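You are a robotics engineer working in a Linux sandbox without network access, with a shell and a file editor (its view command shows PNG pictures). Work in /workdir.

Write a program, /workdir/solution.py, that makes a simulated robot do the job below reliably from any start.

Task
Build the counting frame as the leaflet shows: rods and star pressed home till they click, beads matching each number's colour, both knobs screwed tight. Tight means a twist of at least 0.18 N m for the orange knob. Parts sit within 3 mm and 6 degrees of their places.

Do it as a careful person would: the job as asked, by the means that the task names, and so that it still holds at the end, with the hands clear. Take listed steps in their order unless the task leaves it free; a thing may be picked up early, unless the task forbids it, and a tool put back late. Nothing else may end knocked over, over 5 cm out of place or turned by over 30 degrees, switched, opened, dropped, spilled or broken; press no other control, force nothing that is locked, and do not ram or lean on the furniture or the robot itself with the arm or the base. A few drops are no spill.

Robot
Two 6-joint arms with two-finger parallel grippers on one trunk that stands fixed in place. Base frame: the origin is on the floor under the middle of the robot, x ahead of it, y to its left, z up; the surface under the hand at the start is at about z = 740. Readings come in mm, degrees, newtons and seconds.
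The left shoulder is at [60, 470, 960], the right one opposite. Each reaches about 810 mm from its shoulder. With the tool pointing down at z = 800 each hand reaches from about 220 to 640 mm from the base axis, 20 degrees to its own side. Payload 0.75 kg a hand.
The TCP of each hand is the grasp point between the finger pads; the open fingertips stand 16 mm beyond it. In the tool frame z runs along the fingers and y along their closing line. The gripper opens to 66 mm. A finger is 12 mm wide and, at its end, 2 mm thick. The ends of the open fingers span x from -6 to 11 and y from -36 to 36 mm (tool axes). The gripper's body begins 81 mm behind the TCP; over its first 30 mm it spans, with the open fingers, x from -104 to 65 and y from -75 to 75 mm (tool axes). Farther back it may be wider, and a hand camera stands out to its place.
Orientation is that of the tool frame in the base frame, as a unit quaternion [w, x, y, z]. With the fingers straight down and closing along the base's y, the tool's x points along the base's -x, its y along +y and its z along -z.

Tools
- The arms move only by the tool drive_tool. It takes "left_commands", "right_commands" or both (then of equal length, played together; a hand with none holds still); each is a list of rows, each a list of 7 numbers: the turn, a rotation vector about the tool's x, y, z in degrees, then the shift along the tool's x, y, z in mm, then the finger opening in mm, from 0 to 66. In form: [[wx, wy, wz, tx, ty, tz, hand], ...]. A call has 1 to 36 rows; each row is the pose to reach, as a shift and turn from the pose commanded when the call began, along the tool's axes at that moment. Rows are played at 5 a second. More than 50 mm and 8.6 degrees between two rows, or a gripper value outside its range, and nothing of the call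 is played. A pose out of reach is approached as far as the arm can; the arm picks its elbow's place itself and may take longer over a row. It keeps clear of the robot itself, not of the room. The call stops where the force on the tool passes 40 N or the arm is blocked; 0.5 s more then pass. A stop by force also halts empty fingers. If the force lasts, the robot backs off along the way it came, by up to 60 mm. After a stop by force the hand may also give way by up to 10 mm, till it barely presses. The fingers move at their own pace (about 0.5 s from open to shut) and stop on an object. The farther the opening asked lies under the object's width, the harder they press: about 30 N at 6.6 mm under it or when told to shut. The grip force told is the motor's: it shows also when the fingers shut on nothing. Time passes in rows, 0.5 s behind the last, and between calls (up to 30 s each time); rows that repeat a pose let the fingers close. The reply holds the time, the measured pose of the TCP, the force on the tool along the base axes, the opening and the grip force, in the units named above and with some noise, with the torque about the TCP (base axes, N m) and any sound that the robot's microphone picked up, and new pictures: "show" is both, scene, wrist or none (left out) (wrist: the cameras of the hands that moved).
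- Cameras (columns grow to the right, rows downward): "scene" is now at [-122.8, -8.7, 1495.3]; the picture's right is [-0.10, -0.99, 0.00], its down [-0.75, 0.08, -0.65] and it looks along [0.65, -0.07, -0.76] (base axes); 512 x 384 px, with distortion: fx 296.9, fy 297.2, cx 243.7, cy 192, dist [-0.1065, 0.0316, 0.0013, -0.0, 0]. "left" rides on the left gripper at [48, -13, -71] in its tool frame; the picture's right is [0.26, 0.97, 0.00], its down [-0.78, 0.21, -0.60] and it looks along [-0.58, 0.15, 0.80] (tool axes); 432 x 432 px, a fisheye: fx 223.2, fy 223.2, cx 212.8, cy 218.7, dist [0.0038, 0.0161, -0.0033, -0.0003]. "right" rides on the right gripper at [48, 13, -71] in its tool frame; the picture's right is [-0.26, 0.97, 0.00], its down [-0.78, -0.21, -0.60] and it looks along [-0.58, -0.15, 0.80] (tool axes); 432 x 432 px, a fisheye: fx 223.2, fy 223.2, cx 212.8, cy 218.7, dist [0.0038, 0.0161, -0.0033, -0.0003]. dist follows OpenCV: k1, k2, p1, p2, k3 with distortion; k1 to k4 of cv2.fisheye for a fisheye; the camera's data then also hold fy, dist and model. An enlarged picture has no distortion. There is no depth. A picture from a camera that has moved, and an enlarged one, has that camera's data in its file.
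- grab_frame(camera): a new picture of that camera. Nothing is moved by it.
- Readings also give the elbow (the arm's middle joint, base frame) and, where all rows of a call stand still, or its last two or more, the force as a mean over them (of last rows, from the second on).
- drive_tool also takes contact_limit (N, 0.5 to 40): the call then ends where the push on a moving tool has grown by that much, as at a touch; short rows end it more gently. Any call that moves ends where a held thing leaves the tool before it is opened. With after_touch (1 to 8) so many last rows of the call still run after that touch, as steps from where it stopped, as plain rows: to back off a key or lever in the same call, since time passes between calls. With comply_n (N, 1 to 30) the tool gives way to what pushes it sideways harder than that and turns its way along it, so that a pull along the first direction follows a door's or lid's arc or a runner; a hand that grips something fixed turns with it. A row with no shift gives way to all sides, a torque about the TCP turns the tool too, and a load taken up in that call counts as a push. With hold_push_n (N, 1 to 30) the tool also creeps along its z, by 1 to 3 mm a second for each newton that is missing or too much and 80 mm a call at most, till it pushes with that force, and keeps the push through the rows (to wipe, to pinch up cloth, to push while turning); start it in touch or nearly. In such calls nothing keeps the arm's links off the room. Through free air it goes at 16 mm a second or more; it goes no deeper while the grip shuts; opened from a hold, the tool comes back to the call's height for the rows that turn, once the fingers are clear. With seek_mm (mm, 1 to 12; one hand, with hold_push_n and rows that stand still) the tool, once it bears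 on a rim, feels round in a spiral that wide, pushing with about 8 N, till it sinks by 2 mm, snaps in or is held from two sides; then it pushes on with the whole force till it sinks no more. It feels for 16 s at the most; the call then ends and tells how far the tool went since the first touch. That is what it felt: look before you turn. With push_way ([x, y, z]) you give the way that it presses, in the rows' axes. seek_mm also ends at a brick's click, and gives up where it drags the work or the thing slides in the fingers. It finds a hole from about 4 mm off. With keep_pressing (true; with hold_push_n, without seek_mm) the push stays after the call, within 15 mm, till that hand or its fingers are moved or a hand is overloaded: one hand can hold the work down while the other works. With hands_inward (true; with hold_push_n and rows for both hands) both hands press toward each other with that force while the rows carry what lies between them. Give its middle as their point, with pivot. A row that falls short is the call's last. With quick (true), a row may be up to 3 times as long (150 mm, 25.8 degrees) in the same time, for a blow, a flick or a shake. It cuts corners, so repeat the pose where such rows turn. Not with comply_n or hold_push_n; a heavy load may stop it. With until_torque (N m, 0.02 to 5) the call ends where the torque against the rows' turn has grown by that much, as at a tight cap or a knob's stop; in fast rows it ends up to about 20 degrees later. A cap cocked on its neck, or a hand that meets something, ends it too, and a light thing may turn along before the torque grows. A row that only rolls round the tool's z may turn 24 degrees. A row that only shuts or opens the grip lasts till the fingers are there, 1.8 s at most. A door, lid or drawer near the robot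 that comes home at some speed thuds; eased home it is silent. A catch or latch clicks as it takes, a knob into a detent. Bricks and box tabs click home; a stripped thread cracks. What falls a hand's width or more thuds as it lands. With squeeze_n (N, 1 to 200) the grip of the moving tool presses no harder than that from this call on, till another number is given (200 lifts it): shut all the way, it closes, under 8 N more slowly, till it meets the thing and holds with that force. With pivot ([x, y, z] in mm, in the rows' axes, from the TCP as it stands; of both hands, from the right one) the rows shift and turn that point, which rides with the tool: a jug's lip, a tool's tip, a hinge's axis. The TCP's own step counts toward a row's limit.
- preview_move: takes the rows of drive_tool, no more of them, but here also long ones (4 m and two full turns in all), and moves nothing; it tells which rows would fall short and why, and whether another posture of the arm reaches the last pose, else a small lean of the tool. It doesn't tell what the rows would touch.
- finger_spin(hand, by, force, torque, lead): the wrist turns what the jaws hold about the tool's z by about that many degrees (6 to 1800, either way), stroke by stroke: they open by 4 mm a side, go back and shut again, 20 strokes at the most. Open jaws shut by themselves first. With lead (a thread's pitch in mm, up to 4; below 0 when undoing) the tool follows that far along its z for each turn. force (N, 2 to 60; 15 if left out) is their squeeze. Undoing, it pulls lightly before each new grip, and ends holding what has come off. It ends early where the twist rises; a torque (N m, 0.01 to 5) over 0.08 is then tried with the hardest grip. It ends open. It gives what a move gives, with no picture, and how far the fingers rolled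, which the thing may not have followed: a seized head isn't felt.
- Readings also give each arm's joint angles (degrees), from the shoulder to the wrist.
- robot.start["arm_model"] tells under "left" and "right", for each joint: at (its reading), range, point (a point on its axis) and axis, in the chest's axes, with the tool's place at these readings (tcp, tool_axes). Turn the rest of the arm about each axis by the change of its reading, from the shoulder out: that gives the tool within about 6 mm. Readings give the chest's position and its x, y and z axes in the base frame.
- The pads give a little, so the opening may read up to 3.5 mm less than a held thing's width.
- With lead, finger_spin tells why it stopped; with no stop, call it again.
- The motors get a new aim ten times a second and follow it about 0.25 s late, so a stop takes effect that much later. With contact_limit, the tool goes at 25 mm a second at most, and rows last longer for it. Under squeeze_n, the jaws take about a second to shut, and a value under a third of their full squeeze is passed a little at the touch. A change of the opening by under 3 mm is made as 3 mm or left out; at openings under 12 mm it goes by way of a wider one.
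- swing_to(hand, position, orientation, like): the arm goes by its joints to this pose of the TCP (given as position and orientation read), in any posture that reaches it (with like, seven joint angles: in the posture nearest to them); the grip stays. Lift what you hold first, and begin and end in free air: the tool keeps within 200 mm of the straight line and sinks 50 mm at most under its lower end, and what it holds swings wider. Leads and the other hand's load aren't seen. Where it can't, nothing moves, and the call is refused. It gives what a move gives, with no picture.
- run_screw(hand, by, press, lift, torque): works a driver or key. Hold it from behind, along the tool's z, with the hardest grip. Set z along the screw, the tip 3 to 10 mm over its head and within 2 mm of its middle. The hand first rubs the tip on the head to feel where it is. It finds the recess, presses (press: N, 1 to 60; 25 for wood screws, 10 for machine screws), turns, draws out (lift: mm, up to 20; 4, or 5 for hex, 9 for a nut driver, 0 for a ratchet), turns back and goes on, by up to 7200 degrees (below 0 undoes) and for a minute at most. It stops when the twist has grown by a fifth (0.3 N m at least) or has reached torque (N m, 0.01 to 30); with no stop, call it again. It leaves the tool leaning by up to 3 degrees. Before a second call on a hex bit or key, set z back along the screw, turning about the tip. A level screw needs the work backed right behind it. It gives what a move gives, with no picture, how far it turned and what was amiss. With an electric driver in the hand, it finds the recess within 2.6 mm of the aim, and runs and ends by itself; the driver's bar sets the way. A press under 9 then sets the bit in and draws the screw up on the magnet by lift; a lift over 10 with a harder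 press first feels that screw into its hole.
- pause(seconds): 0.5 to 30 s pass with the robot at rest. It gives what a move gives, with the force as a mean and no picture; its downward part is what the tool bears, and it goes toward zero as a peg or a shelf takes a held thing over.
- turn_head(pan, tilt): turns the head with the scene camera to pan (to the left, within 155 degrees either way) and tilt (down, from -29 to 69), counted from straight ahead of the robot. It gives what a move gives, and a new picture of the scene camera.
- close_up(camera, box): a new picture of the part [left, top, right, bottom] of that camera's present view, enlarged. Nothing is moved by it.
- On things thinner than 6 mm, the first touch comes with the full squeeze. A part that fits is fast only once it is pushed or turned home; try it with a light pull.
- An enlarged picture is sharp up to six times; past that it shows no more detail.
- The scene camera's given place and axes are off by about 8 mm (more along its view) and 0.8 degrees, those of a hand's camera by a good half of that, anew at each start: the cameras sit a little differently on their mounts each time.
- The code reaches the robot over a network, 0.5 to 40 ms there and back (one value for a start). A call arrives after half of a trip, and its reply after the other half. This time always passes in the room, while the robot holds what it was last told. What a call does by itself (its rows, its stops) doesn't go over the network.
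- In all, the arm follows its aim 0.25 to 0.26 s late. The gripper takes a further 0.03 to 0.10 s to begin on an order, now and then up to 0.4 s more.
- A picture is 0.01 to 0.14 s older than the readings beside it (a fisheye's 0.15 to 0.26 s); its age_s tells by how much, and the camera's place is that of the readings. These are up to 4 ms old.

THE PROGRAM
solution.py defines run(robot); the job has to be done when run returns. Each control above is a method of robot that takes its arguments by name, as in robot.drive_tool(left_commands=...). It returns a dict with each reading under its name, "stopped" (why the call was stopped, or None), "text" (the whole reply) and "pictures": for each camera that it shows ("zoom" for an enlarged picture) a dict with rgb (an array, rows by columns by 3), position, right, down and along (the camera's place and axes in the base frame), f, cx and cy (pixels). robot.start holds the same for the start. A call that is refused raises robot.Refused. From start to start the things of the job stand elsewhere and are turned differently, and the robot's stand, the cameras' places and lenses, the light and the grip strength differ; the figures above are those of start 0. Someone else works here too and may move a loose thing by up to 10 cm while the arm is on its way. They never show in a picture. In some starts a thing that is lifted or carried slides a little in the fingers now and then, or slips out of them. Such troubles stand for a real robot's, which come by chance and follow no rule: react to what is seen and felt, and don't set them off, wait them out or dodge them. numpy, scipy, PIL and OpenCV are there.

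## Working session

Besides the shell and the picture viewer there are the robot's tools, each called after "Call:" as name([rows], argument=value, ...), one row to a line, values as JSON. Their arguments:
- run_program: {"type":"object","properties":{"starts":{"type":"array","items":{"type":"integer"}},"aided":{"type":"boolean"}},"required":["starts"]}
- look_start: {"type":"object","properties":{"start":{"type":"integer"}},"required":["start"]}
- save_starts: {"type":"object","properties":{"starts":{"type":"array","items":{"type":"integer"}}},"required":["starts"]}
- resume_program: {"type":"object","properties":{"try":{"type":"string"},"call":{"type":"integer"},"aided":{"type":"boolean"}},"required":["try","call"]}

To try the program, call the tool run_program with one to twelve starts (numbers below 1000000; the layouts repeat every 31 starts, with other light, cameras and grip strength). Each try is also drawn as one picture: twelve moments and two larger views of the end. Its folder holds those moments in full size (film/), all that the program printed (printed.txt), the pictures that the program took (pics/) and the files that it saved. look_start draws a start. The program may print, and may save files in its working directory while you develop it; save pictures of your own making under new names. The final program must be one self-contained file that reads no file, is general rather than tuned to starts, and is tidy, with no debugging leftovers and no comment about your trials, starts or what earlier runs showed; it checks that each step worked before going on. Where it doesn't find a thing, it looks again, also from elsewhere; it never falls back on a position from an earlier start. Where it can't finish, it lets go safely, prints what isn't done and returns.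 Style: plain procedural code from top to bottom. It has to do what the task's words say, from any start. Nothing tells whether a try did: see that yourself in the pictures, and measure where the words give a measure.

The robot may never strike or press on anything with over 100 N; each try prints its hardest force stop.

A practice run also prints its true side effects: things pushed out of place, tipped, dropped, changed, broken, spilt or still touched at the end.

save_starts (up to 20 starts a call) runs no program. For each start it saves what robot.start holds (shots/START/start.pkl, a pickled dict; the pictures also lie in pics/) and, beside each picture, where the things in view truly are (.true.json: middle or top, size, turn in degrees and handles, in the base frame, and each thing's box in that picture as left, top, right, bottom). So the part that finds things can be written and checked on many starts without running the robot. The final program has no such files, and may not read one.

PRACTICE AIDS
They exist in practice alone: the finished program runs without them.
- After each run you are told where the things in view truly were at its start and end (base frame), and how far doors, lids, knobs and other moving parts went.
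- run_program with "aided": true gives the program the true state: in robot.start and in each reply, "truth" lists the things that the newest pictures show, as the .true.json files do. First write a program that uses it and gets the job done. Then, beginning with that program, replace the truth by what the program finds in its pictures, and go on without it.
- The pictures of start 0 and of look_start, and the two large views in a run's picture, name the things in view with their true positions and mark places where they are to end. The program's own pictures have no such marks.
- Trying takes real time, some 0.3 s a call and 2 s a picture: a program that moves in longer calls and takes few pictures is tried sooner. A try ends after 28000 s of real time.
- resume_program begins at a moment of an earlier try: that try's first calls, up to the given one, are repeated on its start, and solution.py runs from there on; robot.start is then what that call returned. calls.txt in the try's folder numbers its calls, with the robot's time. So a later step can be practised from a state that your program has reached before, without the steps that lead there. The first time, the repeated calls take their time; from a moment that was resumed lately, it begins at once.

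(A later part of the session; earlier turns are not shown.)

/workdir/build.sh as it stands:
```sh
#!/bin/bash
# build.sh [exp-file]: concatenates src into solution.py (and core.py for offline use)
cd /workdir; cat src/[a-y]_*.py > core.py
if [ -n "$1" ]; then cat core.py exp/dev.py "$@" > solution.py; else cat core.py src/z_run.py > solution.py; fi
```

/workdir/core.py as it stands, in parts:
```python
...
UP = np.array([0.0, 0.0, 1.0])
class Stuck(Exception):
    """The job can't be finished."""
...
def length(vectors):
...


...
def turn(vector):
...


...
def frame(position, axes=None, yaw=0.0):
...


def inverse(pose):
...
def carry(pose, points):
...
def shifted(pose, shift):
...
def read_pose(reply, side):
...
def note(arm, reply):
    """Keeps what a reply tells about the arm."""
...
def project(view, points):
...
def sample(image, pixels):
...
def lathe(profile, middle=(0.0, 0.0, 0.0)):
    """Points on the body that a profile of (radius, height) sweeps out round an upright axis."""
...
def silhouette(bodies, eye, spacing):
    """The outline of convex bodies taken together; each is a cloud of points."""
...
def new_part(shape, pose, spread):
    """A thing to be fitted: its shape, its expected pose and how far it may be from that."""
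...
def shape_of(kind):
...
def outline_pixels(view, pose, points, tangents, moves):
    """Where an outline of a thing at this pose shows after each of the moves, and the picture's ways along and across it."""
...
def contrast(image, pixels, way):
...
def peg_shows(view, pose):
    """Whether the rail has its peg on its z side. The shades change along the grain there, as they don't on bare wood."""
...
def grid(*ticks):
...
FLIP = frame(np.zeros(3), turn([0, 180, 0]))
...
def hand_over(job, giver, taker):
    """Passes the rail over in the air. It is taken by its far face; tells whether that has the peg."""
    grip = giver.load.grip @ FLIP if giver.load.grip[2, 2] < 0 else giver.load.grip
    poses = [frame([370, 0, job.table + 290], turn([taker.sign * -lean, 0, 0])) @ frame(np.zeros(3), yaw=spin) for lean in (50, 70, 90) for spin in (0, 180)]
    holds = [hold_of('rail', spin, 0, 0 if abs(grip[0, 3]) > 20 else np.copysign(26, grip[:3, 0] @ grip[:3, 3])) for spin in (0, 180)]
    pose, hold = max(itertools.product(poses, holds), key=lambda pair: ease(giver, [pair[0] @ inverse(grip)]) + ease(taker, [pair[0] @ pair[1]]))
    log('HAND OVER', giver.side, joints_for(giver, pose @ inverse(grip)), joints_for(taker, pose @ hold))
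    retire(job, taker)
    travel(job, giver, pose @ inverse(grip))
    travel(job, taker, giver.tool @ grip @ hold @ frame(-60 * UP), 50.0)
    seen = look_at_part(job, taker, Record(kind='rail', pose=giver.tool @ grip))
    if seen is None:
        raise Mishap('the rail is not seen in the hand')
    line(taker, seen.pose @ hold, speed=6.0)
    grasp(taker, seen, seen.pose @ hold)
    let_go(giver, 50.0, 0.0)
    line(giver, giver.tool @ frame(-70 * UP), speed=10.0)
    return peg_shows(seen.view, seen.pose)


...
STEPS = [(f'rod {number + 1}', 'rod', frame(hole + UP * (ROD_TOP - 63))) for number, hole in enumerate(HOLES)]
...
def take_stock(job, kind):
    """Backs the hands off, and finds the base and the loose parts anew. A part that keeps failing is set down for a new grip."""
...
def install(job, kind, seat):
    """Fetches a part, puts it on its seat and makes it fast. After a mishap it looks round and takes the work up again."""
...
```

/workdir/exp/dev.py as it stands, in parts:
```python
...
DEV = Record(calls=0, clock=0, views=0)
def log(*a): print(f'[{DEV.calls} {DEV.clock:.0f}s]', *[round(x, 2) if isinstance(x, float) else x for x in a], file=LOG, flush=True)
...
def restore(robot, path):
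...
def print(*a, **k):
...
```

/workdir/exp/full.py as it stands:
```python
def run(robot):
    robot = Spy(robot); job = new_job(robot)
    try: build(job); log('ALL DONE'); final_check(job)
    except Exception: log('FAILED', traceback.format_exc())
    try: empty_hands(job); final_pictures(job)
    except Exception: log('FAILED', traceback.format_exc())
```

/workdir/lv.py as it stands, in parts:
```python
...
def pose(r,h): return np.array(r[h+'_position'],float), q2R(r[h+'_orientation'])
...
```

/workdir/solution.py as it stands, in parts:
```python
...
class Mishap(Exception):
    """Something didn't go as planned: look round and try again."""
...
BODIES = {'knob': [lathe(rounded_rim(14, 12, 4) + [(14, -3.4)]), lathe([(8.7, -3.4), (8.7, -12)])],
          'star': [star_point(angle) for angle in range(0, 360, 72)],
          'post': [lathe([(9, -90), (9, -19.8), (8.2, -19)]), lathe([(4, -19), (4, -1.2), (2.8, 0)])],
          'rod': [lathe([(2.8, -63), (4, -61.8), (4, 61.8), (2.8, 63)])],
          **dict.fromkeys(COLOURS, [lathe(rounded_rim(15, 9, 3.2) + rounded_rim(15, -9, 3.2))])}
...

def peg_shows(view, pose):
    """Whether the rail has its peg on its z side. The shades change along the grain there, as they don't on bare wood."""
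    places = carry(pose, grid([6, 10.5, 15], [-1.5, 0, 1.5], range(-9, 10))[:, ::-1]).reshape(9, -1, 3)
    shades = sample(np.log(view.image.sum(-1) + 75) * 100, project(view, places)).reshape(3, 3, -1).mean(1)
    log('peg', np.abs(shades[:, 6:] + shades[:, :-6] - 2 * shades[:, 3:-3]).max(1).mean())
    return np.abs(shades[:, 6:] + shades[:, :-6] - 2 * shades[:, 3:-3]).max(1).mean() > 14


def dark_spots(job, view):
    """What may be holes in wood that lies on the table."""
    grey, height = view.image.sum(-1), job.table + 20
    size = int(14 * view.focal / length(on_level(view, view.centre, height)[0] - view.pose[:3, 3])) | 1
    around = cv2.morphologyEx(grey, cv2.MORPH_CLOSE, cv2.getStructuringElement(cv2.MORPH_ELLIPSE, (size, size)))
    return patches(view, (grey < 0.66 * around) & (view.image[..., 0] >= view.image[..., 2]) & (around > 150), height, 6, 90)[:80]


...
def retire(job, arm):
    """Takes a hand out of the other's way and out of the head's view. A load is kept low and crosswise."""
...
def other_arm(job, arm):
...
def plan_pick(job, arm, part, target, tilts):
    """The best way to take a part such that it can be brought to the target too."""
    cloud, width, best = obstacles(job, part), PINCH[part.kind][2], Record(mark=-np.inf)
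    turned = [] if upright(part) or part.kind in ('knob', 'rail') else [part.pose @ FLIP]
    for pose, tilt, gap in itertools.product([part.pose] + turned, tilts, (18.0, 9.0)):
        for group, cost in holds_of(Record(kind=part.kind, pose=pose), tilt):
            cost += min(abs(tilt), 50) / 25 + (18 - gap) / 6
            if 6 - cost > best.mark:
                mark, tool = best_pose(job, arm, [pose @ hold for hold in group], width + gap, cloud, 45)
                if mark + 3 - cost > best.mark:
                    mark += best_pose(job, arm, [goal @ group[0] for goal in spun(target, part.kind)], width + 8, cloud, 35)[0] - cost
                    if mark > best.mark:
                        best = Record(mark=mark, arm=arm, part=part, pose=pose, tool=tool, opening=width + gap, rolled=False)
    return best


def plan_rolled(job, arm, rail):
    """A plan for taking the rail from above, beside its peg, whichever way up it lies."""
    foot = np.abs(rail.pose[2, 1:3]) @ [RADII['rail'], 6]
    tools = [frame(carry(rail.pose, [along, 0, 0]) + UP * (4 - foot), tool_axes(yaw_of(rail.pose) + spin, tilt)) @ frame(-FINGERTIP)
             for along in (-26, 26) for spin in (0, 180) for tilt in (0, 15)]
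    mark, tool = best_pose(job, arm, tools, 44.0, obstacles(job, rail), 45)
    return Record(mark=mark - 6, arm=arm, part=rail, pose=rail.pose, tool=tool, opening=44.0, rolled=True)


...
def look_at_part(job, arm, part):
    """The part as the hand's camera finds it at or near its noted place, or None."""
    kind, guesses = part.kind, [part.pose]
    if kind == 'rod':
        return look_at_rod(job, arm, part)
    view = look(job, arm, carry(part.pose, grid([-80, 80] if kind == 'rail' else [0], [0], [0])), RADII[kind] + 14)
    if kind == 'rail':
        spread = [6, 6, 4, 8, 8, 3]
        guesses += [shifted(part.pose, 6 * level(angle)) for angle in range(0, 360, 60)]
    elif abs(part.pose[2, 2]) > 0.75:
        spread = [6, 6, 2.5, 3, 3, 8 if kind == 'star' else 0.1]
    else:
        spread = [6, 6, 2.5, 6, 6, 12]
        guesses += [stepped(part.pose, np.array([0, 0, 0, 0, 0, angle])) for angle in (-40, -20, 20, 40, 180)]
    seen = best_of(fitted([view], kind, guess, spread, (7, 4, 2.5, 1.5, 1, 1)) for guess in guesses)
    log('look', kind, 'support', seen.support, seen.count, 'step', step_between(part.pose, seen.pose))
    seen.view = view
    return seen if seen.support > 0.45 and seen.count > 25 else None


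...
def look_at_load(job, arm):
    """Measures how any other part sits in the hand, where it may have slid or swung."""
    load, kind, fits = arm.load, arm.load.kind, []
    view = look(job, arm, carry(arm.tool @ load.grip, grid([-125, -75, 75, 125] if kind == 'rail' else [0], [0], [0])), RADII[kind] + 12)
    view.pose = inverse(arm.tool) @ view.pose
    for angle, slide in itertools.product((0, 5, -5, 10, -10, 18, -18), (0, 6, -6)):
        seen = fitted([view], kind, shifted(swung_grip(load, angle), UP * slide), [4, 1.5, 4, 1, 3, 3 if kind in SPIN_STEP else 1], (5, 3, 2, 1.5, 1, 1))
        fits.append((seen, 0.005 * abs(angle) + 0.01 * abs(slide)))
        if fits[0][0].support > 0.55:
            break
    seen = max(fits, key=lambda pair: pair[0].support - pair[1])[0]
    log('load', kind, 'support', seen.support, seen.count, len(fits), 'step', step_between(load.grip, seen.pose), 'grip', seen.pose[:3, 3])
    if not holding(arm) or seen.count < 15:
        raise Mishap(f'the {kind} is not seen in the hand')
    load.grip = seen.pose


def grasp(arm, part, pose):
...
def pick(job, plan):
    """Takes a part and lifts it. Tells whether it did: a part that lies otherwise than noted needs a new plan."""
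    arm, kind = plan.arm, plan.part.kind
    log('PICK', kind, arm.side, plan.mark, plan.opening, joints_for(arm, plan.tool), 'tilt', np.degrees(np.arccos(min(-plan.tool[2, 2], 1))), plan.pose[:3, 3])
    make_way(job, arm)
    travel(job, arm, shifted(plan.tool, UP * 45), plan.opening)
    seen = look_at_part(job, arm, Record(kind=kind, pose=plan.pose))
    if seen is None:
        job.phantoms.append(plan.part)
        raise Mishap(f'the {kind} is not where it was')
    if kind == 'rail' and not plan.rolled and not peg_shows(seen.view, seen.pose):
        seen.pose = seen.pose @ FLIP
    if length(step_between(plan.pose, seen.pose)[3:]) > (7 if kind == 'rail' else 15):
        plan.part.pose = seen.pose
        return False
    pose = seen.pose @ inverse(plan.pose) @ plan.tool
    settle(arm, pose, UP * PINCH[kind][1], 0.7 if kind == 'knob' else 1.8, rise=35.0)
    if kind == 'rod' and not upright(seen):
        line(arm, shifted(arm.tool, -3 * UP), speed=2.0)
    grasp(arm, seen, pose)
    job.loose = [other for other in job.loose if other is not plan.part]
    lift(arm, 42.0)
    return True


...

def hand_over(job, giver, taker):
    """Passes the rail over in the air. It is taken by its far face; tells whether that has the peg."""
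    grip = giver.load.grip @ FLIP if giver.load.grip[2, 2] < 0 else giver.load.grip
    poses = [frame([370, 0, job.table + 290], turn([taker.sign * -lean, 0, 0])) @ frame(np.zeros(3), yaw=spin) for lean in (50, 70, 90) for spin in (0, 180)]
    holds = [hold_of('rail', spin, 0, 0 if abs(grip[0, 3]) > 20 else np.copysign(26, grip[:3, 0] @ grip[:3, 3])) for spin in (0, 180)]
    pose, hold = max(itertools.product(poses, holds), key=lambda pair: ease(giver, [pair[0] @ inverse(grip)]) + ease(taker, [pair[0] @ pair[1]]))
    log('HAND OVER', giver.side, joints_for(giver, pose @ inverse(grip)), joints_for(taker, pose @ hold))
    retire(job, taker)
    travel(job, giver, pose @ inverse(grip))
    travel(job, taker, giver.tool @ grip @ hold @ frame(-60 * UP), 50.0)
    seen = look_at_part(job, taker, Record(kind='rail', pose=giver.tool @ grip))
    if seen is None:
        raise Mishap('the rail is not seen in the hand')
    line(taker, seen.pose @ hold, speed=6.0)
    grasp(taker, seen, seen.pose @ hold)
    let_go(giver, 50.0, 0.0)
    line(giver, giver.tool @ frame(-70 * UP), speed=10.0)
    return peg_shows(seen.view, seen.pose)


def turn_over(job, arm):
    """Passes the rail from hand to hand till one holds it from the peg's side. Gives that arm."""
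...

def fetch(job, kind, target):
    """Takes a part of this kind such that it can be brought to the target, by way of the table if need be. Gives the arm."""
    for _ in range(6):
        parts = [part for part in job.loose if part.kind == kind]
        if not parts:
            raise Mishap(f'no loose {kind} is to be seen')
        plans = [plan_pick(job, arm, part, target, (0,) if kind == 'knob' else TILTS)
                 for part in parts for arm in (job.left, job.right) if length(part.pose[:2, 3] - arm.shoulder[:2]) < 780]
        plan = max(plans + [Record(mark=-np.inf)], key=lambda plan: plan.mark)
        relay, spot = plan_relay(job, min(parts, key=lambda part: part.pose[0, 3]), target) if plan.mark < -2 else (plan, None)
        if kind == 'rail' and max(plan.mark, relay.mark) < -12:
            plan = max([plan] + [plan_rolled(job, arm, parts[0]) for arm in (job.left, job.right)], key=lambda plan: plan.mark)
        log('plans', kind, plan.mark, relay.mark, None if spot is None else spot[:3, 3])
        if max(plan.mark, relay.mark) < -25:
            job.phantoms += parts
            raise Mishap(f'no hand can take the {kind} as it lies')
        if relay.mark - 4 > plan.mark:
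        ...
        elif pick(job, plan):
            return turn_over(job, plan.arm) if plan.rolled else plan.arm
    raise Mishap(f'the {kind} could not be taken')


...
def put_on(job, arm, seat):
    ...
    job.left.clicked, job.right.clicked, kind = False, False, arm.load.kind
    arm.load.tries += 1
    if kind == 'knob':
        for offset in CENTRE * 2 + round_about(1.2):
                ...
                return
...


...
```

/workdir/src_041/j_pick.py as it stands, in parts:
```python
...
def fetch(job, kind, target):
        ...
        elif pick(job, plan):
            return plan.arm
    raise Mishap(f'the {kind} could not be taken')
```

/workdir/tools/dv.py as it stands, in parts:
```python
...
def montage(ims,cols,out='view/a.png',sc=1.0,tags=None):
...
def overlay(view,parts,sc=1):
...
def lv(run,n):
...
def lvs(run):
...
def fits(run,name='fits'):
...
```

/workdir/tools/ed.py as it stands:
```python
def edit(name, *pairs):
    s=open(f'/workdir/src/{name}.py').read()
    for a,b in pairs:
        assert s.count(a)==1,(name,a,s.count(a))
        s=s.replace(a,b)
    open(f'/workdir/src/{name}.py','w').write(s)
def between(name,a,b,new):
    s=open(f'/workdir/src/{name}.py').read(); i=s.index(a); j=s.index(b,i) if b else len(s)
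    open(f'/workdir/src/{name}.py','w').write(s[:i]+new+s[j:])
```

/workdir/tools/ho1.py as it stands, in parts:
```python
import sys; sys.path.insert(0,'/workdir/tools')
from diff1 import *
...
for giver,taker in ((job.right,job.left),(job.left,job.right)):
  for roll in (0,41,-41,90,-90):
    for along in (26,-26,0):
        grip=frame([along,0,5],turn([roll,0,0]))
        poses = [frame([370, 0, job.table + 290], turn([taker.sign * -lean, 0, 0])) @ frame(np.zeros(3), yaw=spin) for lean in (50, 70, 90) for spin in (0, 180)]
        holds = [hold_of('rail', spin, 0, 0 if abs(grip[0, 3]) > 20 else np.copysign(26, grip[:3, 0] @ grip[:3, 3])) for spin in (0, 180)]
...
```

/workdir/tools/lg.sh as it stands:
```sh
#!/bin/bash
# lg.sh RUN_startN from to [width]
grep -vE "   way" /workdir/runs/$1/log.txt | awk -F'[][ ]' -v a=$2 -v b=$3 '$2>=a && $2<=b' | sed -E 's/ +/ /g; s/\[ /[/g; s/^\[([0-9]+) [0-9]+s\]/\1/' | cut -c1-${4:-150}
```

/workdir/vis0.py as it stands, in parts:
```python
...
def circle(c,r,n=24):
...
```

```bash
cd /workdir && grep -n "JOINT_RANGE =" -A1 src/a_geometry.py; grep -n "def room_of" -A4 src/a_geometry.py; python3 -c "
import pickle,glob
s=pickle.load(open(sorted(glob.glob('shots/*/start.pkl'))[0],'rb')); print(s['arm_model']['right']['range'])"; sed -i 's/poses = \[frame(\[370, 0, job.table + 290\]/poses = [frame([X, 0, job.table + Z]/; s/^for giver,taker in .*/for X,Z,giver,taker in [(X,Z,job.right,job.left) for X,Z in ((370,400),(370,470),(420,450),(320,470))]:/; s/(0,41,-41,90,-90)/(0,41,-41,90)/' tools/ho1.py; python3 tools/ho1.py | tail -16
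```

```text
100:JOINT_RANGE = np.array([[-170, 170], [-100, 66], [26, 168], [-110, 110], [18, 118], [-168, 168]])
101-USUAL_JOINTS = np.array([0.0, 30.0, 70.0, 0.0, 70.0, 0.0])
162:def room_of(joints):
163-    """How many degrees the joints stay within their range; below 0 they are out of it."""
164-    return min(np.min(joints - JOINT_RANGE[:, 0]), np.min(JOINT_RANGE[:, 1] - joints))
165-
166-
[[-175.0, 175.0], [-104.0, 70.0], [0.0, 0.0], [2.0, 178.0], [-175.0, 175.0], [-105.0, 126.0], [-175.0, 175.0]]
right 0 26 [ 39.  16.  91. 103.  52. -21.] [ -40.   12.   97. -104.   53.   21.] [0. 1. 0.] [ 0. -1. -0.] -0.5 -0.8
right 41 26 [  49.   13.   70.   35.   60. -138.] [ -40.   12.   97. -104.   53.   21.] [ 0.    0.75 -0.66] [ 0. -1. -0.] 1.4 -0.8
right -41 26 [40. 15. 78. 66. 50. 14.] [-41.  10.  85. -67.  50. -13.] [ 0.    0.93 -0.36] [ 0.   -0.94 -0.34] 1.6 1.6
right 90 26 [  51.   18.   58.   26.   71. -130.] [-45.  16.  65. -36.  64. -42.] [ 0.    0.64 -0.77] [ 0.   -0.77 -0.64] 1.6 2.0
right 0 26 [39. 13. 82. 94. 50. -5.] [-40.   9.  88. -95.  51.   5.] [0. 1. 0.] [ 0. -1. -0.] 1.1 1.1
right 41 26 [  49.   17.   49.   32.   73. -128.] [-40.   9.  88. -95.  51.   5.] [ 0.    0.75 -0.66] [ 0. -1. -0.] 1.5 1.1
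right -41 26 [40. 16. 64. 58. 57. 28.] [-41.  11.  72. -58.  55. -29.] [ 0.    0.93 -0.36] [ 0.   -0.94 -0.34] 1.7 1.6
right 90 26 [  51.   28.   27.   24.   90. -120.] [-45.  22.  43. -32.  78. -53.] [ 0.    0.64 -0.77] [ 0.   -0.77 -0.64] -5.6 2.0
right 0 26 [35. 22. 72. 93. 54. -4.] [-36.  17.  80. -94.  55.   5.] [0. 1. 0.] [ 0. -1. -0.] 1.1 1.1
right 41 26 [  44.   25.   41.   34.   76. -132.] [-36.  17.  80. -94.  55.   5.] [ 0.    0.75 -0.66] [ 0. -1. -0.] 1.4 1.1
right -41 26 [36. 25. 54. 59. 60. 27.] [-37.  19.  64. -60.  59. -26.] [ 0.    0.93 -0.36] [ 0.   -0.94 -0.34] 1.6 1.6
right 90 26 [  51.   39.   11.   14.  111. -121.] [-37.  19.  64. -60.  59. -26.] [ 0.    0.34 -0.94] [ 0.   -0.94 -0.34] -54.9 1.6
right 0 26 [43.  6. 92. 97. 46. -9.] [-45.   2.  97. -98.  46.   9.] [0. 1. 0.] [ 0. -1. -0.] 1.0 1.0
right 41 26 [  54.    9.   61.   29.   67. -126.] [-45.   2.  97. -98.  46.   9.] [ 0.    0.75 -0.66] [ 0. -1. -0.] 1.6 1.0
right -41 26 [45.  8. 75. 57. 51. 28.] [-46.   3.  82. -57.  50. -29.] [ 0.    0.93 -0.36] [ 0.   -0.94 -0.34] 1.7 1.6
right 90 26 [  56.   17.   46.   22.   81. -119.] [-50.  12.  57. -30.  71. -54.] [ 0.    0.64 -0.77] [ 0.   -0.77 -0.64] 1.8 2.0
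```

```bash
cd /workdir && cat > /tmp/e4.py <<'E'
import sys; sys.path.insert(0,'/workdir/tools')
from ed import *
edit('j_pick',
('''    poses = [frame([370, 0, job.table + 290], turn([taker.sign * -lean, 0, 0])) @ frame(np.zeros(3), yaw=spin) for lean in (50, 70, 90) for spin in (0, 180)]''',
'''    poses = [frame([360, 0, job.table + height], turn([taker.sign * -lean, 0, 0]) @ turn(UP * spin))
             for height in (320, 450) for lean in (50, 70, 90) for spin in (0, 180)]'''))
E
python3 /tmp/e4.py; cat > exp/r1.py <<'E'
def build(job):
    robot = job.robot
    job.__dict__.update(restore(robot, '/workdir/runs/041_start0/ck_the_top_rail.pkl').__dict__); DEV.calls = 489
    for arm in (job.left, job.right): note(arm, robot.start); arm.opening = arm.width
    job.right.command = read_pose(robot.start, 'right'); job.right.command = shifted(job.right.command, -job.right.bias)
    _ts = take_stock
    def limited(job, kind):
        DEV.stock = getattr(DEV, 'stock', 0) + 1
        if DEV.stock > 3: raise Stuck('enough')
        _ts(job, kind)
    globals()['take_stock'] = limited
    take_stock(job, 'rail')
    install(job, *STEPS[14][1:])
def final_check(job): pass
def new_job(robot): return Record(robot=robot)
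E
./build.sh exp/full.py exp/r1.py
```

```text
(no output)
```

Call:
resume_program(try="041_start0", call=489)

```text
start 0: the program ran to its end; ended at 839 s after 44 calls; force stops 0; side effects: none; picture: runs/043_start0/film.png
truly, at the start (base frame, mm): counting frame base middle [506.0, 61.0, 813.0], turned -25.0 degrees; purple bead middle [570.0, 311.0, 754.0], turned -87.0 degrees; blue bead middle [434.0, 369.0, 754.0], turned -87.0 degrees; blue bead middle [634.0, 348.0, 754.0], turned -87.0 degrees; red bead middle [502.0, 340.0, 754.0], turned -87.0 degrees; red bead middle [638.0, 282.0, 754.0], turned -87.0 degrees; red bead middle [498.0, 406.0, 754.0], turned -87.0 degrees; green bead middle [438.0, 304.0, 754.0], turned -87.0 degrees; green bead middle [630.0, 414.0, 754.0], turned -87.0 degrees; green bead middle [506.0, 275.0, 754.0], turned -87.0 degrees; green bead middle [566.0, 377.0, 754.0], turned -87.0 degrees; top rail middle [524.0, -163.0, 761.0], turned -17.0 degrees; bead rod middle [476.0, -383.0, 812.0], turned -90.0 degrees; bead rod middle [526.0, -383.0, 812.0], turned -90.0 degrees; bead rod middle [576.0, -383.0, 812.0], turned -90.0 degrees; bead rod middle [626.0, -384.0, 812.0], turned -90.0 degrees
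truly, at the end (base frame, mm): counting frame base middle [290.0, 0.0, 813.0], turned -89.0 degrees; purple bead middle [307.0, 75.0, 779.0], turned -131.0 degrees; blue bead middle [308.0, 26.0, 779.0], turned -129.0 degrees; blue bead middle [308.0, 25.0, 797.0], turned -130.0 degrees; red bead middle [309.0, -25.0, 779.0], turned -146.0 degrees; red bead middle [309.0, -24.0, 815.0], turned -130.0 degrees; red bead middle [309.0, -25.0, 797.0], turned -114.0 degrees; green bead middle [309.0, -75.0, 815.0], turned -129.0 degrees; green bead middle [309.0, -75.0, 833.0], turned -175.0 degrees; green bead middle [309.0, -75.0, 797.0], turned -127.0 degrees; green bead middle [310.0, -74.0, 779.0], turned -147.0 degrees; top rail middle [308.0, 0.0, 869.0], turned 91.0 degrees; bead rod middle [307.0, 75.0, 815.0], turned -43.0 degrees; bead rod middle [308.0, 25.0, 815.0], turned -44.0 degrees; bead rod middle [309.0, -25.0, 815.0], turned -43.0 degrees; bead rod middle [310.0, -75.0, 815.0], turned -43.0 degrees
```

```bash
cd /workdir; grep -vE "settle|way |  mate|thread|twists|knob grip|knob height|look knob" runs/043_start0/log.txt | cut -c1-190 | head -60
```

```text
[503 781s] survey [('rail', 418, -139, 754, 0.8, 0.41), ('knob', 514, -334, 755, 1.0, 1.0), ('knob', 457, -312, 755, 1.0, 0.97), ('star', 621, -315, 748, 1.0, 1.0)]
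[503 781s] plans rail -0.04 -0.04 None
[503 781s] PICK rail right -0.04 37.0 [ 27.56  53.28  71.62  38.86  74.44 -37.06] tilt 41.01 [ 418.35 -139.16  754.39]
[506 791s] look rail support 0.83 131 step [ 0.63 -0.87 -1.76 -0.73 -1.25  0.12]
[506 791s] peg 75.440956
[509 797s] grip 27.0 28.04 [ 0.44  0.54 -0.02 -0.05 -0.22  0.15] 30.1
[510 799s] hover 2.82 [ 63.15  37.77  61.61  -0.09  78.35 -27.08]
[513 804s] frame 0.68 153 157 [0. 0. 0.] [-0.27  0.02  0.19 -0.37  0.11  0.03]
[514 804s] load rail support 0.89 129 1 step [ 0.25  0.2  -0.4   0.08 -0.05  0.15] grip [ 0.94  0.2  15.57]
[523 826s] slid 19.0 19.22 [0.9 1.6 1.4]
[529 833s] frame 0.86 242 280 [0. 0. 0.] [-0.52  0.11 -0.11  0.04  0.   -0.05]
[530 833s] look rail support 0.56 88 step [-0.67 -0.16  0.25  0.01  0.52 -0.  ]
[530 833s] rail off [-0.67 -0.16  0.25  0.01  0.52 -0.  ]
[530 833s] ALL DONE
```

```bash
cd /workdir && cat > tools/peg3.py <<'E'
import sys; sys.path.insert(0,'/workdir/tools')
from dv import *
run='043_start0'; F=fits(run); ims=[]
for n in (506,514,530):
    v=lv(run,n); P=max([f for f in F if f[0]==n],key=lambda f:f[4])[3]
    im=overlay(v,[new_part(shape_of('rail'),P,[1]*6)])
    for p in project(v,carry(P, grid([6, 10.5, 15], [-1.5, 0, 1.5], range(-9, 10,3))[:, ::-1])): cv2.circle(im,tuple(p.round().astype(int).tolist()),1,(255,0,0),-1)
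    ims.append(im)
montage(ims,3)
E
python3 tools/peg3.py
```

```text
(no output)
```

View /workdir/view/a.png

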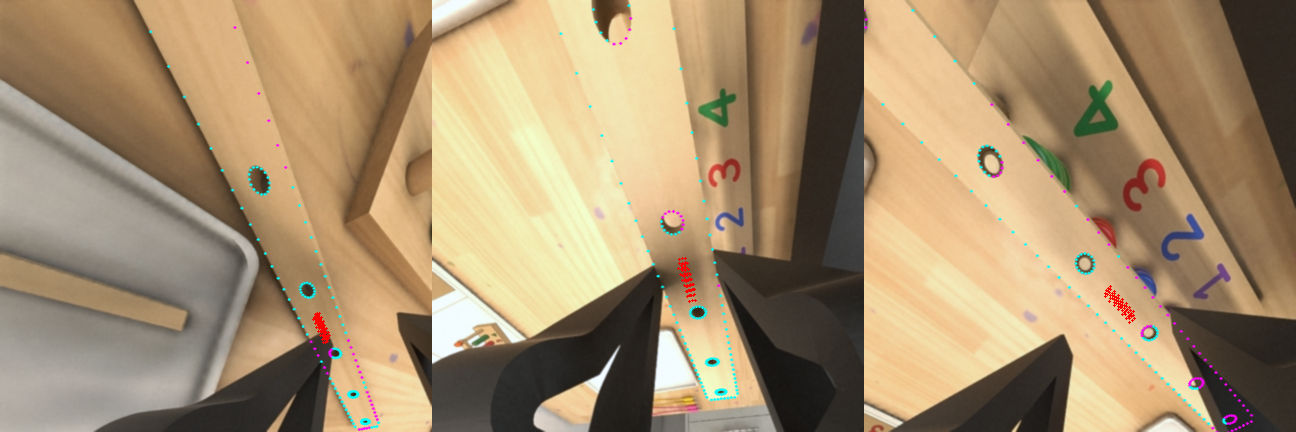

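```bash
cd /workdir && cat > tools/peg2.py <<'E'
import sys,glob,re; sys.path.insert(0,'/workdir/tools')
from dv import *
import core
C=[c for c in pickle.load(open('view/pegcases.pkl','rb')) if c[2]=='load']
C.append(('043_start0',514,'load',max([f for f in fits('043_start0') if f[0]==514],key=lambda f:f[4])[3]))
R=[]
for run,n,k,P in C:
    v=lv(run,n); got=[]; core.log=lambda *a: got.append(a[1]); peg_shows(v,P)
    R.append((round(float(got[0])),run[1:3]+'s'+run[9:],n,round(float((inverse(v.tool)@P)[0,3]))))
print(sorted(R))
E
python3 tools/peg2.py
```

```text
[(6, '37s1', 631, -36), (6, '37s1', 644, -36), (6, '37s1', 659, -35), (13, '42s0', 971, 1), (14, '43s0', 514, 1), (17, '37s6', 485, 2), (20, '41s1', 577, 2), (21, '41s15', 501, -1), (21, '41s8', 510, 0), (22, '37s10', 520, 2), (22, '37s11', 565, 0), (22, '37s4', 443, 2), (22, '37s5', 540, 1), (22, '39s17', 469, 0), (23, '39s11', 449, 1), (23, '41s19', 480, 1), (24, '41s18', 515, 0), (24, '41s7', 482, 1), (25, '41s3', 555, 0), (27, '37s2', 487, 1), (28, '41s1', 64, 2), (29, '37s9', 501, 0), (29, '41s9', 492, 1), (30, '39s16', 482, 0), (34, '41s12', 485, -1), (36, '41s13', 485, -1), (55, '41s14', 504, -51)]
```

```bash
cd /workdir && cat > tools/peg2.py <<'E'
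import sys,glob,re; sys.path.insert(0,'/workdir/tools')
from dv import *
import core
C=[c for c in pickle.load(open('view/pegcases.pkl','rb')) if (c[2]=='load' or c[3][2,3]<800) and c[0]!='037_start1']
for n,k in ((514,'load'),(506,'look')): C.append(('043_start0',n,k,max([f for f in fits('043_start0') if f[0]==n],key=lambda f:f[4])[3]))
def m1(v,P,step):
    places = carry(P, grid([6, 10.5, 15], [-1.5, 0, 1.5], np.arange(-8, 8.1,step))[:, ::-1]).reshape(9, -1, 3)
    s = sample(np.log(v.image.sum(-1) + 75) * 100, project(v, places)).reshape(3, 3, -1).mean(1)
    return np.abs(s[:, 4:] + s[:, :-4] - 2 * s[:, 2:-2]).max(1).mean()
PEG=[lathe([(3.5,6),(3.5,14.3),(2.8,15)])]
def m2(v,P,w):
    eye=carry(inverse(P),v.pose[:3,3]); pts,t=silhouette(PEG,eye,0.8)
    sh=np.log(v.image.sum(-1)+75)*100
    px,al,ac=outline_pixels(v,P,pts,t,grid(*[np.arange(-1.5,1.6,.5)]*2,[0])@P[:3,:3].T)
    s=w*v.focal/length(eye)
    return (np.minimum(np.abs(contrast(sh,px,s*ac)),15)-np.minimum(np.abs(contrast(sh,px,s*al)),15)).mean(1).max()
def m3(v,P,a,b):
    s=v.focal/length(carry(P,UP*10)-v.pose[:3,3]); sh=np.log(v.image.sum(-1)+75)*100
    d=cv2.GaussianBlur(sh,(0,0),a*s)-cv2.GaussianBlur(sh,(0,0),b*s)
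    x=sample(d,project(v,carry(P,grid(np.arange(-6,6.1,.5),np.arange(-3,3.1,1),[10.5])).reshape(25,7,3)))
    return x.std(0).mean()
R={'look':([],[]),'load':([],[])}
for run,n,k,P in C:
    v=lv(run,n)
    if carry(inverse(P),v.pose[:3,3])[2]<0: P=P@FLIP
    neg=run[:3] in('042','043') or (run=='041_start0' and n>500) or (run=='039_start1' and n>570)
    R[k][neg].append([m1(v,P,.5),m1(v,P,.75),m2(v,P,.7),m2(v,P,1.2),m3(v,P,.4,1.2),m3(v,P,.6,2)])
for k in R: print(k,'pos min',np.sort(R[k][0],0)[:2].T.round(1).tolist(),'\n   neg max',np.sort(R[k][1],0)[::-1][:2].T.round(1).tolist(),len(R[k][0]),len(R[k][1]))
E
python3 tools/peg2.py
```

```text
look pos min [[8.0, 9.800000190734863], [11.399999618530273, 14.5], [3.0999999046325684, 3.9000000953674316], [3.5999999046325684, 3.700000047683716], [1.7999999523162842, 1.7999999523162842], [3.0, 3.0]] 
   neg max [[29.600000381469727, 3.799999952316284], [49.70000076293945, 5.400000095367432], [2.0, 1.7999999523162842], [2.5999999046325684, 2.4000000953674316], [5.900000095367432, 0.5], [9.399999618530273, 0.800000011920929]] 25 22
load pos min [[4.300000190734863, 6.099999904632568], [7.099999904632568, 10.5], [3.299999952316284, 3.700000047683716], [3.5, 3.799999952316284], [2.200000047683716, 2.4000000953674316], [3.0, 3.299999952316284]] 
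   neg max [[3.5, 3.299999952316284], [5.800000190734863, 5.400000095367432], [1.0, 0.800000011920929], [1.7999999523162842, 1.7000000476837158], [0.699999988079071, 0.5], [1.5, 1.0]] 22 2
```

```bash
cd /workdir && cat > /tmp/e5.py <<'E'
import sys; sys.path.insert(0,'/workdir/tools')
from ed import *
between('f_parts','def peg_shows','def dark_spots','''def peg_shows(view, pose):
    """Whether the outline of the peg stands out on the rail's z side."""
    eye, moves = carry(inverse(pose), view.pose[:3, 3]), grid(*[np.linspace(-1.5, 1.5, 7)] * 2, [0]) @ pose[:3, :3].T
    pixels, *ways = outline_pixels(view, pose, *silhouette(BODIES['peg'], eye, 0.8), moves)
    shades = np.log(view.image.sum(-1) + 75) * 100
    along, across = (np.minimum(np.abs(contrast(shades, pixels, way * 0.7 * view.focal / length(eye))), 15) for way in ways)
    log('peg', (across - along).mean(1).max())
    return (across - along).mean(1).max() > 2.1


''')
edit('f_parts',("          'rod': [lathe(","          'peg': [lathe([(3.5, 6), (3.5, 14.3), (2.8, 15)])],\n          'rod': [lathe("))
edit('j_pick',
("    seen.view = view\n",""),(", rolled=False",""),(", rolled=True",""),
('''    if kind == 'rail' and not plan.rolled and not peg_shows(seen.view, seen.pose):
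        seen.pose = seen.pose @ FLIP
''',''),
("return turn_over(job, plan.arm) if plan.rolled else plan.arm","return plan.arm"),
('''where it may have slid or swung."""''','''where it may have slid or swung. Gives the view, in the tool's frame."""'''),
('''        raise Mishap(f'the {kind} is not seen in the hand')
    load.grip = seen.pose
''','''        raise Mishap(f'the {kind} is not seen in the hand')
    load.grip = seen.pose
    return view
'''),
('''def hand_over(job, giver, taker):
    """Passes the rail over in the air. It is taken by its far face; tells whether that has the peg."""
    grip =''','''def hand_over(job, giver):
    """Passes the rail in the air to the other hand, which takes it by its far face. Gives that arm."""
    taker = other_arm(job, giver)
    grip ='''))
between('j_pick',"    return peg_shows(seen.view","def fetch",'''    retire(job, giver)
    return taker


def peg_up(job, arm):
    """Passes the rail from hand to hand till one holds it squarely from the peg's side. Gives that arm."""
    for _ in range(2):
        if abs(arm.load.grip[1, 1]) > 0.95 and peg_shows(look_at_load(job, arm), arm.load.grip):
            break
        arm = hand_over(job, arm)
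    return arm


''')
edit('k_place',("    arm.load.tries += 1\n","    arm = peg_up(job, arm) if kind == 'rail' else arm\n    arm.load.tries += 1\n"))
E
python3 /tmp/e5.py; ./build.sh exp/full.py exp/r1.py; python3 tools/lint.py solution.py | tail -3
```

```text
undefined []
unused ['_', 'balls_of', 'star_point', 'stroke_outline', 'time']
dups {'new_job', 'final_check', 'build', 'look', 'fitted'}
```

Call:
resume_program(try="041_start0", call=489)

```text
start 0: the program ran to its end; ended at 860 s after 57 calls; force stops 0; side effects: none; picture: runs/044_start0/film.png
truly, at the start (base frame, mm): counting frame base middle [506.0, 61.0, 813.0], turned -25.0 degrees; purple bead middle [570.0, 311.0, 754.0], turned -87.0 degrees; blue bead middle [434.0, 369.0, 754.0], turned -87.0 degrees; blue bead middle [634.0, 348.0, 754.0], turned -87.0 degrees; red bead middle [502.0, 340.0, 754.0], turned -87.0 degrees; red bead middle [638.0, 282.0, 754.0], turned -87.0 degrees; red bead middle [498.0, 406.0, 754.0], turned -87.0 degrees; green bead middle [438.0, 304.0, 754.0], turned -87.0 degrees; green bead middle [630.0, 414.0, 754.0], turned -87.0 degrees; green bead middle [506.0, 275.0, 754.0], turned -87.0 degrees; green bead middle [566.0, 377.0, 754.0], turned -87.0 degrees; top rail middle [524.0, -163.0, 761.0], turned -17.0 degrees; bead rod middle [476.0, -383.0, 812.0], turned -90.0 degrees; bead rod middle [526.0, -383.0, 812.0], turned -90.0 degrees; bead rod middle [576.0, -383.0, 812.0], turned -90.0 degrees; bead rod middle [626.0, -384.0, 812.0], turned -90.0 degrees
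truly, at the end (base frame, mm): counting frame base middle [290.0, 0.0, 813.0], turned -89.0 degrees; purple bead middle [307.0, 75.0, 779.0], turned -131.0 degrees; blue bead middle [308.0, 26.0, 779.0], turned -129.0 degrees; blue bead middle [308.0, 25.0, 797.0], turned -130.0 degrees; red bead middle [309.0, -25.0, 779.0], turned -146.0 degrees; red bead middle [309.0, -24.0, 815.0], turned -130.0 degrees; red bead middle [309.0, -25.0, 797.0], turned -114.0 degrees; green bead middle [309.0, -75.0, 815.0], turned -129.0 degrees; green bead middle [309.0, -75.0, 833.0], turned -175.0 degrees; green bead middle [309.0, -75.0, 797.0], turned -127.0 degrees; green bead middle [310.0, -74.0, 779.0], turned -147.0 degrees; top rail middle [309.0, 1.0, 878.0], turned -89.0 degrees; bead rod middle [307.0, 75.0, 815.0], turned -43.0 degrees; bead rod middle [308.0, 25.0, 815.0], turned -44.0 degrees; bead rod middle [309.0, -25.0, 815.0], turned -43.0 degrees; bead rod middle [310.0, -75.0, 815.0], turned -43.0 degrees
```

```bash
cd /workdir; grep -vE "settle|way |thread|twists|knob grip|knob height|look knob" runs/044_start0/log.txt | cut -c1-190 | head -60
```

```text
[503 781s] survey [('rail', 420, -140, 752, 0.8, 0.41), ('knob', 514, -335, 755, 1.0, 1.0), ('knob', 457, -312, 755, 1.0, 0.98), ('star', 621, -315, 748, 1.0, 1.0)]
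[503 781s] plans rail -1.79 -1.79 None
[503 781s] PICK rail right -1.79 37.0 [ 27.45  53.65  71.27  38.82  74.32 -37.6 ] tilt 40.91 [ 419.99 -139.53  752.24]
[507 792s] look rail support 0.86 132 step [-1.   -0.55  0.36 -0.71 -0.71 -0.12]
[510 798s] grip 27.0 28.06 [ 0.36 -0.34  0.99 -0.09 -0.34  0.09] 29.7
[513 801s] load rail support 0.8 116 1 step [ 0.4   0.27 -0.3   0.22 -0.05  0.12] grip [ 0.41  0.27 16.79]
[513 801s] peg 0.6200104
[513 801s] HAND OVER right [ 40.67   7.2   93.87  99.29  48.95 -13.72] [ -43.34    4.57   97.63 -100.11   48.14   13.  ]
[518 811s] look rail support 0.88 116 step [-2.1   1.96  1.19 -0.1  -0.22 -0.23]
[520 815s] grip 27.2 28.05 [-0.96  1.45 -0.15  0.26  0.13  0.07] 29.9
[527 826s] load rail support 0.86 139 1 step [-0.32 -0.96  0.27 -0.08 -0.33  0.29] grip [-27.28  -0.96  13.25]
[527 826s] peg 5.3273573
[527 826s] hover 2.81 [-61.33  33.75  69.55   1.54  76.87  23.57]
[530 831s] frame 0.53 172 206 [0. 0. 0.] [ 0.21  0.13  0.17 -0.15 -0.08 -0.02]
[531 831s] load rail support 0.89 144 1 step [ 0.24 -0.04 -0.2   0.    0.04 -0.01] grip [-27.04  -1.    13.05]
[533 837s]    mate [0. 0. 0.] [ 0.58  0.26 -2.1   0.    0.    0.07] depth 5.9 [-0.8  2.  -0.8] 27.2
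[534 838s] slid 19.0 18.28 [-1.4  3.2 -0.1]
[542 854s] frame 0.95 269 281 [0. 0. 0.] [-0.49 -0.27 -0.27 -0.01  0.03 -0.07]
[543 854s] look rail support 0.51 79 step [ 0.33  0.61  0.1  -0.02  0.3   0.08]
[543 854s] rail off [ 0.33  0.61  0.1  -0.02  0.3   0.08]
[543 854s] ALL DONE
```

```bash
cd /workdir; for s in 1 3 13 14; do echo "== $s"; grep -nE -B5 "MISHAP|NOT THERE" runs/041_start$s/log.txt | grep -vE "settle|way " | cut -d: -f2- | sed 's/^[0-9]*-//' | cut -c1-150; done
```

```text
== 1
[447 726s]    mate [0. 0. 0.] [-0.01 -0.65 -2.04 -0.   -0.    0.04] depth 9.96 [ 2.5 -4.1  0.2] 28.4
[448 729s] slid 45 45.72 [ 1.3 -2.9  0.8]
[454 736s] frame 0.96 209 217 [0. 0. 0.] [-0.03 -0.51 -0.22 -0.4  -0.17 -0.07]
[455 736s] seated green 0.27 18 [-0.62  0.19  0.2   0.35  0.09  0.  ]
[455 736s] NOT THERE green
-
[502 812s]    mate [0. 0. 0.] [ 0.1  -0.72 -1.23 -0.   -0.    0.11] depth 10.77 [-3.4  6.4 -2.7] 28.7
[503 814s] slid 45 42.9 [ 1.4 -1.2 -0.6]
[508 821s] frame 0.97 212 218 [0. 0. 0.] [-0.39 -0.26 -0.22 -0.39 -0.17 -0.02]
[509 821s] seated green 0.18 12 [-0.64  0.81 -0.07 -0.13  0.15 -0.  ]
[509 821s] NOT THERE green
-
[700 1135s] plans knob 5.94 5.94 None
[700 1135s] PICK knob right 5.94 46.0 [16.42 51.21 65.35  1.48 64.42  0.21] tilt 0.43 [ 576.28 -314.73  755.3 ]
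[706 1147s] look knob support 0.0 0 step [0. 0. 0. 0. 0. 0.]
[706 1147s] MISHAP the knob is not where it was
== 3
[433 693s]    mate [0. 0. 0.] [ 0.4   1.2  -1.67  0.    0.    0.24] depth 10.33 [-1.9 -0.9  0.2] 28.7
[434 696s] slid 45 41.91 [-1.  -3.1  0.9]
[448 716s] MISHAP the base is not where it was
-
[498 791s]    mate [0. 0. 0.] [-0.03  0.06 -1.    0.    0.   -0.13] depth 11.0 [ 1.5 -0.4 -1.9] 29.1
[499 793s] slid 30 27.58 [ 2.3 -3.7 -0.9]
[504 799s] frame 0.87 247 258 [0. 0. 0.] [ 0.19  0.16  0.14  0.13 -0.29  0.04]
[505 799s] seated green 0.09 6 [-0.06  1.73 -0.25  0.11 -0.    0.  ]
[505 799s] NOT THERE green
== 13
[500 796s] CHECKPOINT knob_1
[500 796s] plans knob 5.91 5.91 None
[500 796s] PICK knob right 5.91 46.0 [13.18 38.59 90.5  -1.87 51.26 -1.18] tilt 0.1 [ 516.91 -367.28  756.25]
[503 802s] look knob support 0.0 0 step [0. 0. 0. 0. 0. 0.]
[503 802s] MISHAP the knob is not where it was
== 14
[262 415s] plans purple 5.92 5.92 None
[262 415s] PICK purple left 5.92 48.0 [-7.89 51.99 64.38  0.3  64.39 -5.29] tilt 0.97 [594.69 395.23 752.63]
[267 426s] look purple support 0.0 0 step [0. 0. 0. 0. 0. 0.]
[267 426s] MISHAP the purple is not where it was
```

```bash
cd /workdir && tools/lg.sh 041_start3 434 470 150 | grep -v settle | head -14; cat > tools/g1.py <<'E'
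import sys; sys.path.insert(0,'/workdir/tools')
from dv import *
ims=[];tags=[]
for run,ns in (('041_start1',[455,509]),('041_start3',[505]+[n for n in lvs('041_start3') if 434<n<=448])):
    F=fits(run)
    for n in ns:
        v=lv(run,n); G=[f for f in F if f[0]==n]
        ims.append(overlay(v,[new_part(shape_of(k),P,[1]*6) for m,k,_,P,s in G])); tags.append(f'{run} {n}')
montage(ims,4,sc=.7,tags=tags)
E
python3 tools/g1.py; grep -h "seated" runs/041_start*/log.txt | awk '{print $4,$5}' | sort | awk '{a[$1]=a[$1]" "$2} END{for(k in a) print k,a[k]}' | cut -c1-200
```

```text
434 slid 45 41.91 [-1. -3.1 0.9]
448 MISHAP the base is not where it was
461 survey [('rail', 569, -327, 759, 1.0, 1.0), ('knob', 570, -395, 756, 1.0, 1.0), ('knob', 480, -402, 756, 1.0, 1.0), ('star', 641, -402, 751, 1.0, 
464 frame 0.96 305 318 [0. 0. 0.] [-0.37 0.57 0.38 0.24 -0.25 -0.04]
465 seated green 0.36 24 [-0.46 0.86 -0.18 -0.02 0.04 -0. ]
465 CHECKPOINT green_bead_3
465 plans green 5.52 5.52 None
465 PICK green left 5.52 48.0 [-18.14 50.21 69.12 0.38 52.27 -3.7 ] tilt 9.9 [599.2 297.81 753.53]
468 look green support 0.99 66 step [-0.1 -1.45 3.32 -0.51 -0.36 0. ]
purple  0.36 0.38 0.45 0.45 0.48 0.48 0.49 0.52 0.53 0.53 0.53 0.55
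red  0.29 0.42 0.44 0.44 0.45 0.46 0.46 0.47 0.48 0.48 0.48 0.48 0.48 0.48 0.49 0.49 0.49 0.5 0.5 0.51 0.52 0.52 0.52 0.52 0.53 0.53 0.53 0.54 0.55 0.56 0.61 0.64 0.64 0.64 0.74 0.76
green  0.09 0.18 0.27 0.29 0.3 0.32 0.33 0.36 0.36 0.38 0.46 0.46 0.46 0.47 0.47 0.47 0.48 0.48 0.48 0.48 0.48 0.48 0.49 0.49 0.49 0.49 0.49 0.49 0.49 0.49 0.5 0.51 0.51 0.51 0.51 0.51 0.51 0.52 0.52 
blue  0.33 0.45 0.46 0.46 0.48 0.48 0.48 0.48 0.48 0.48 0.49 0.49 0.49 0.49 0.5 0.51 0.52 0.52 0.52 0.52 0.53 0.53 0.53 0.54
```

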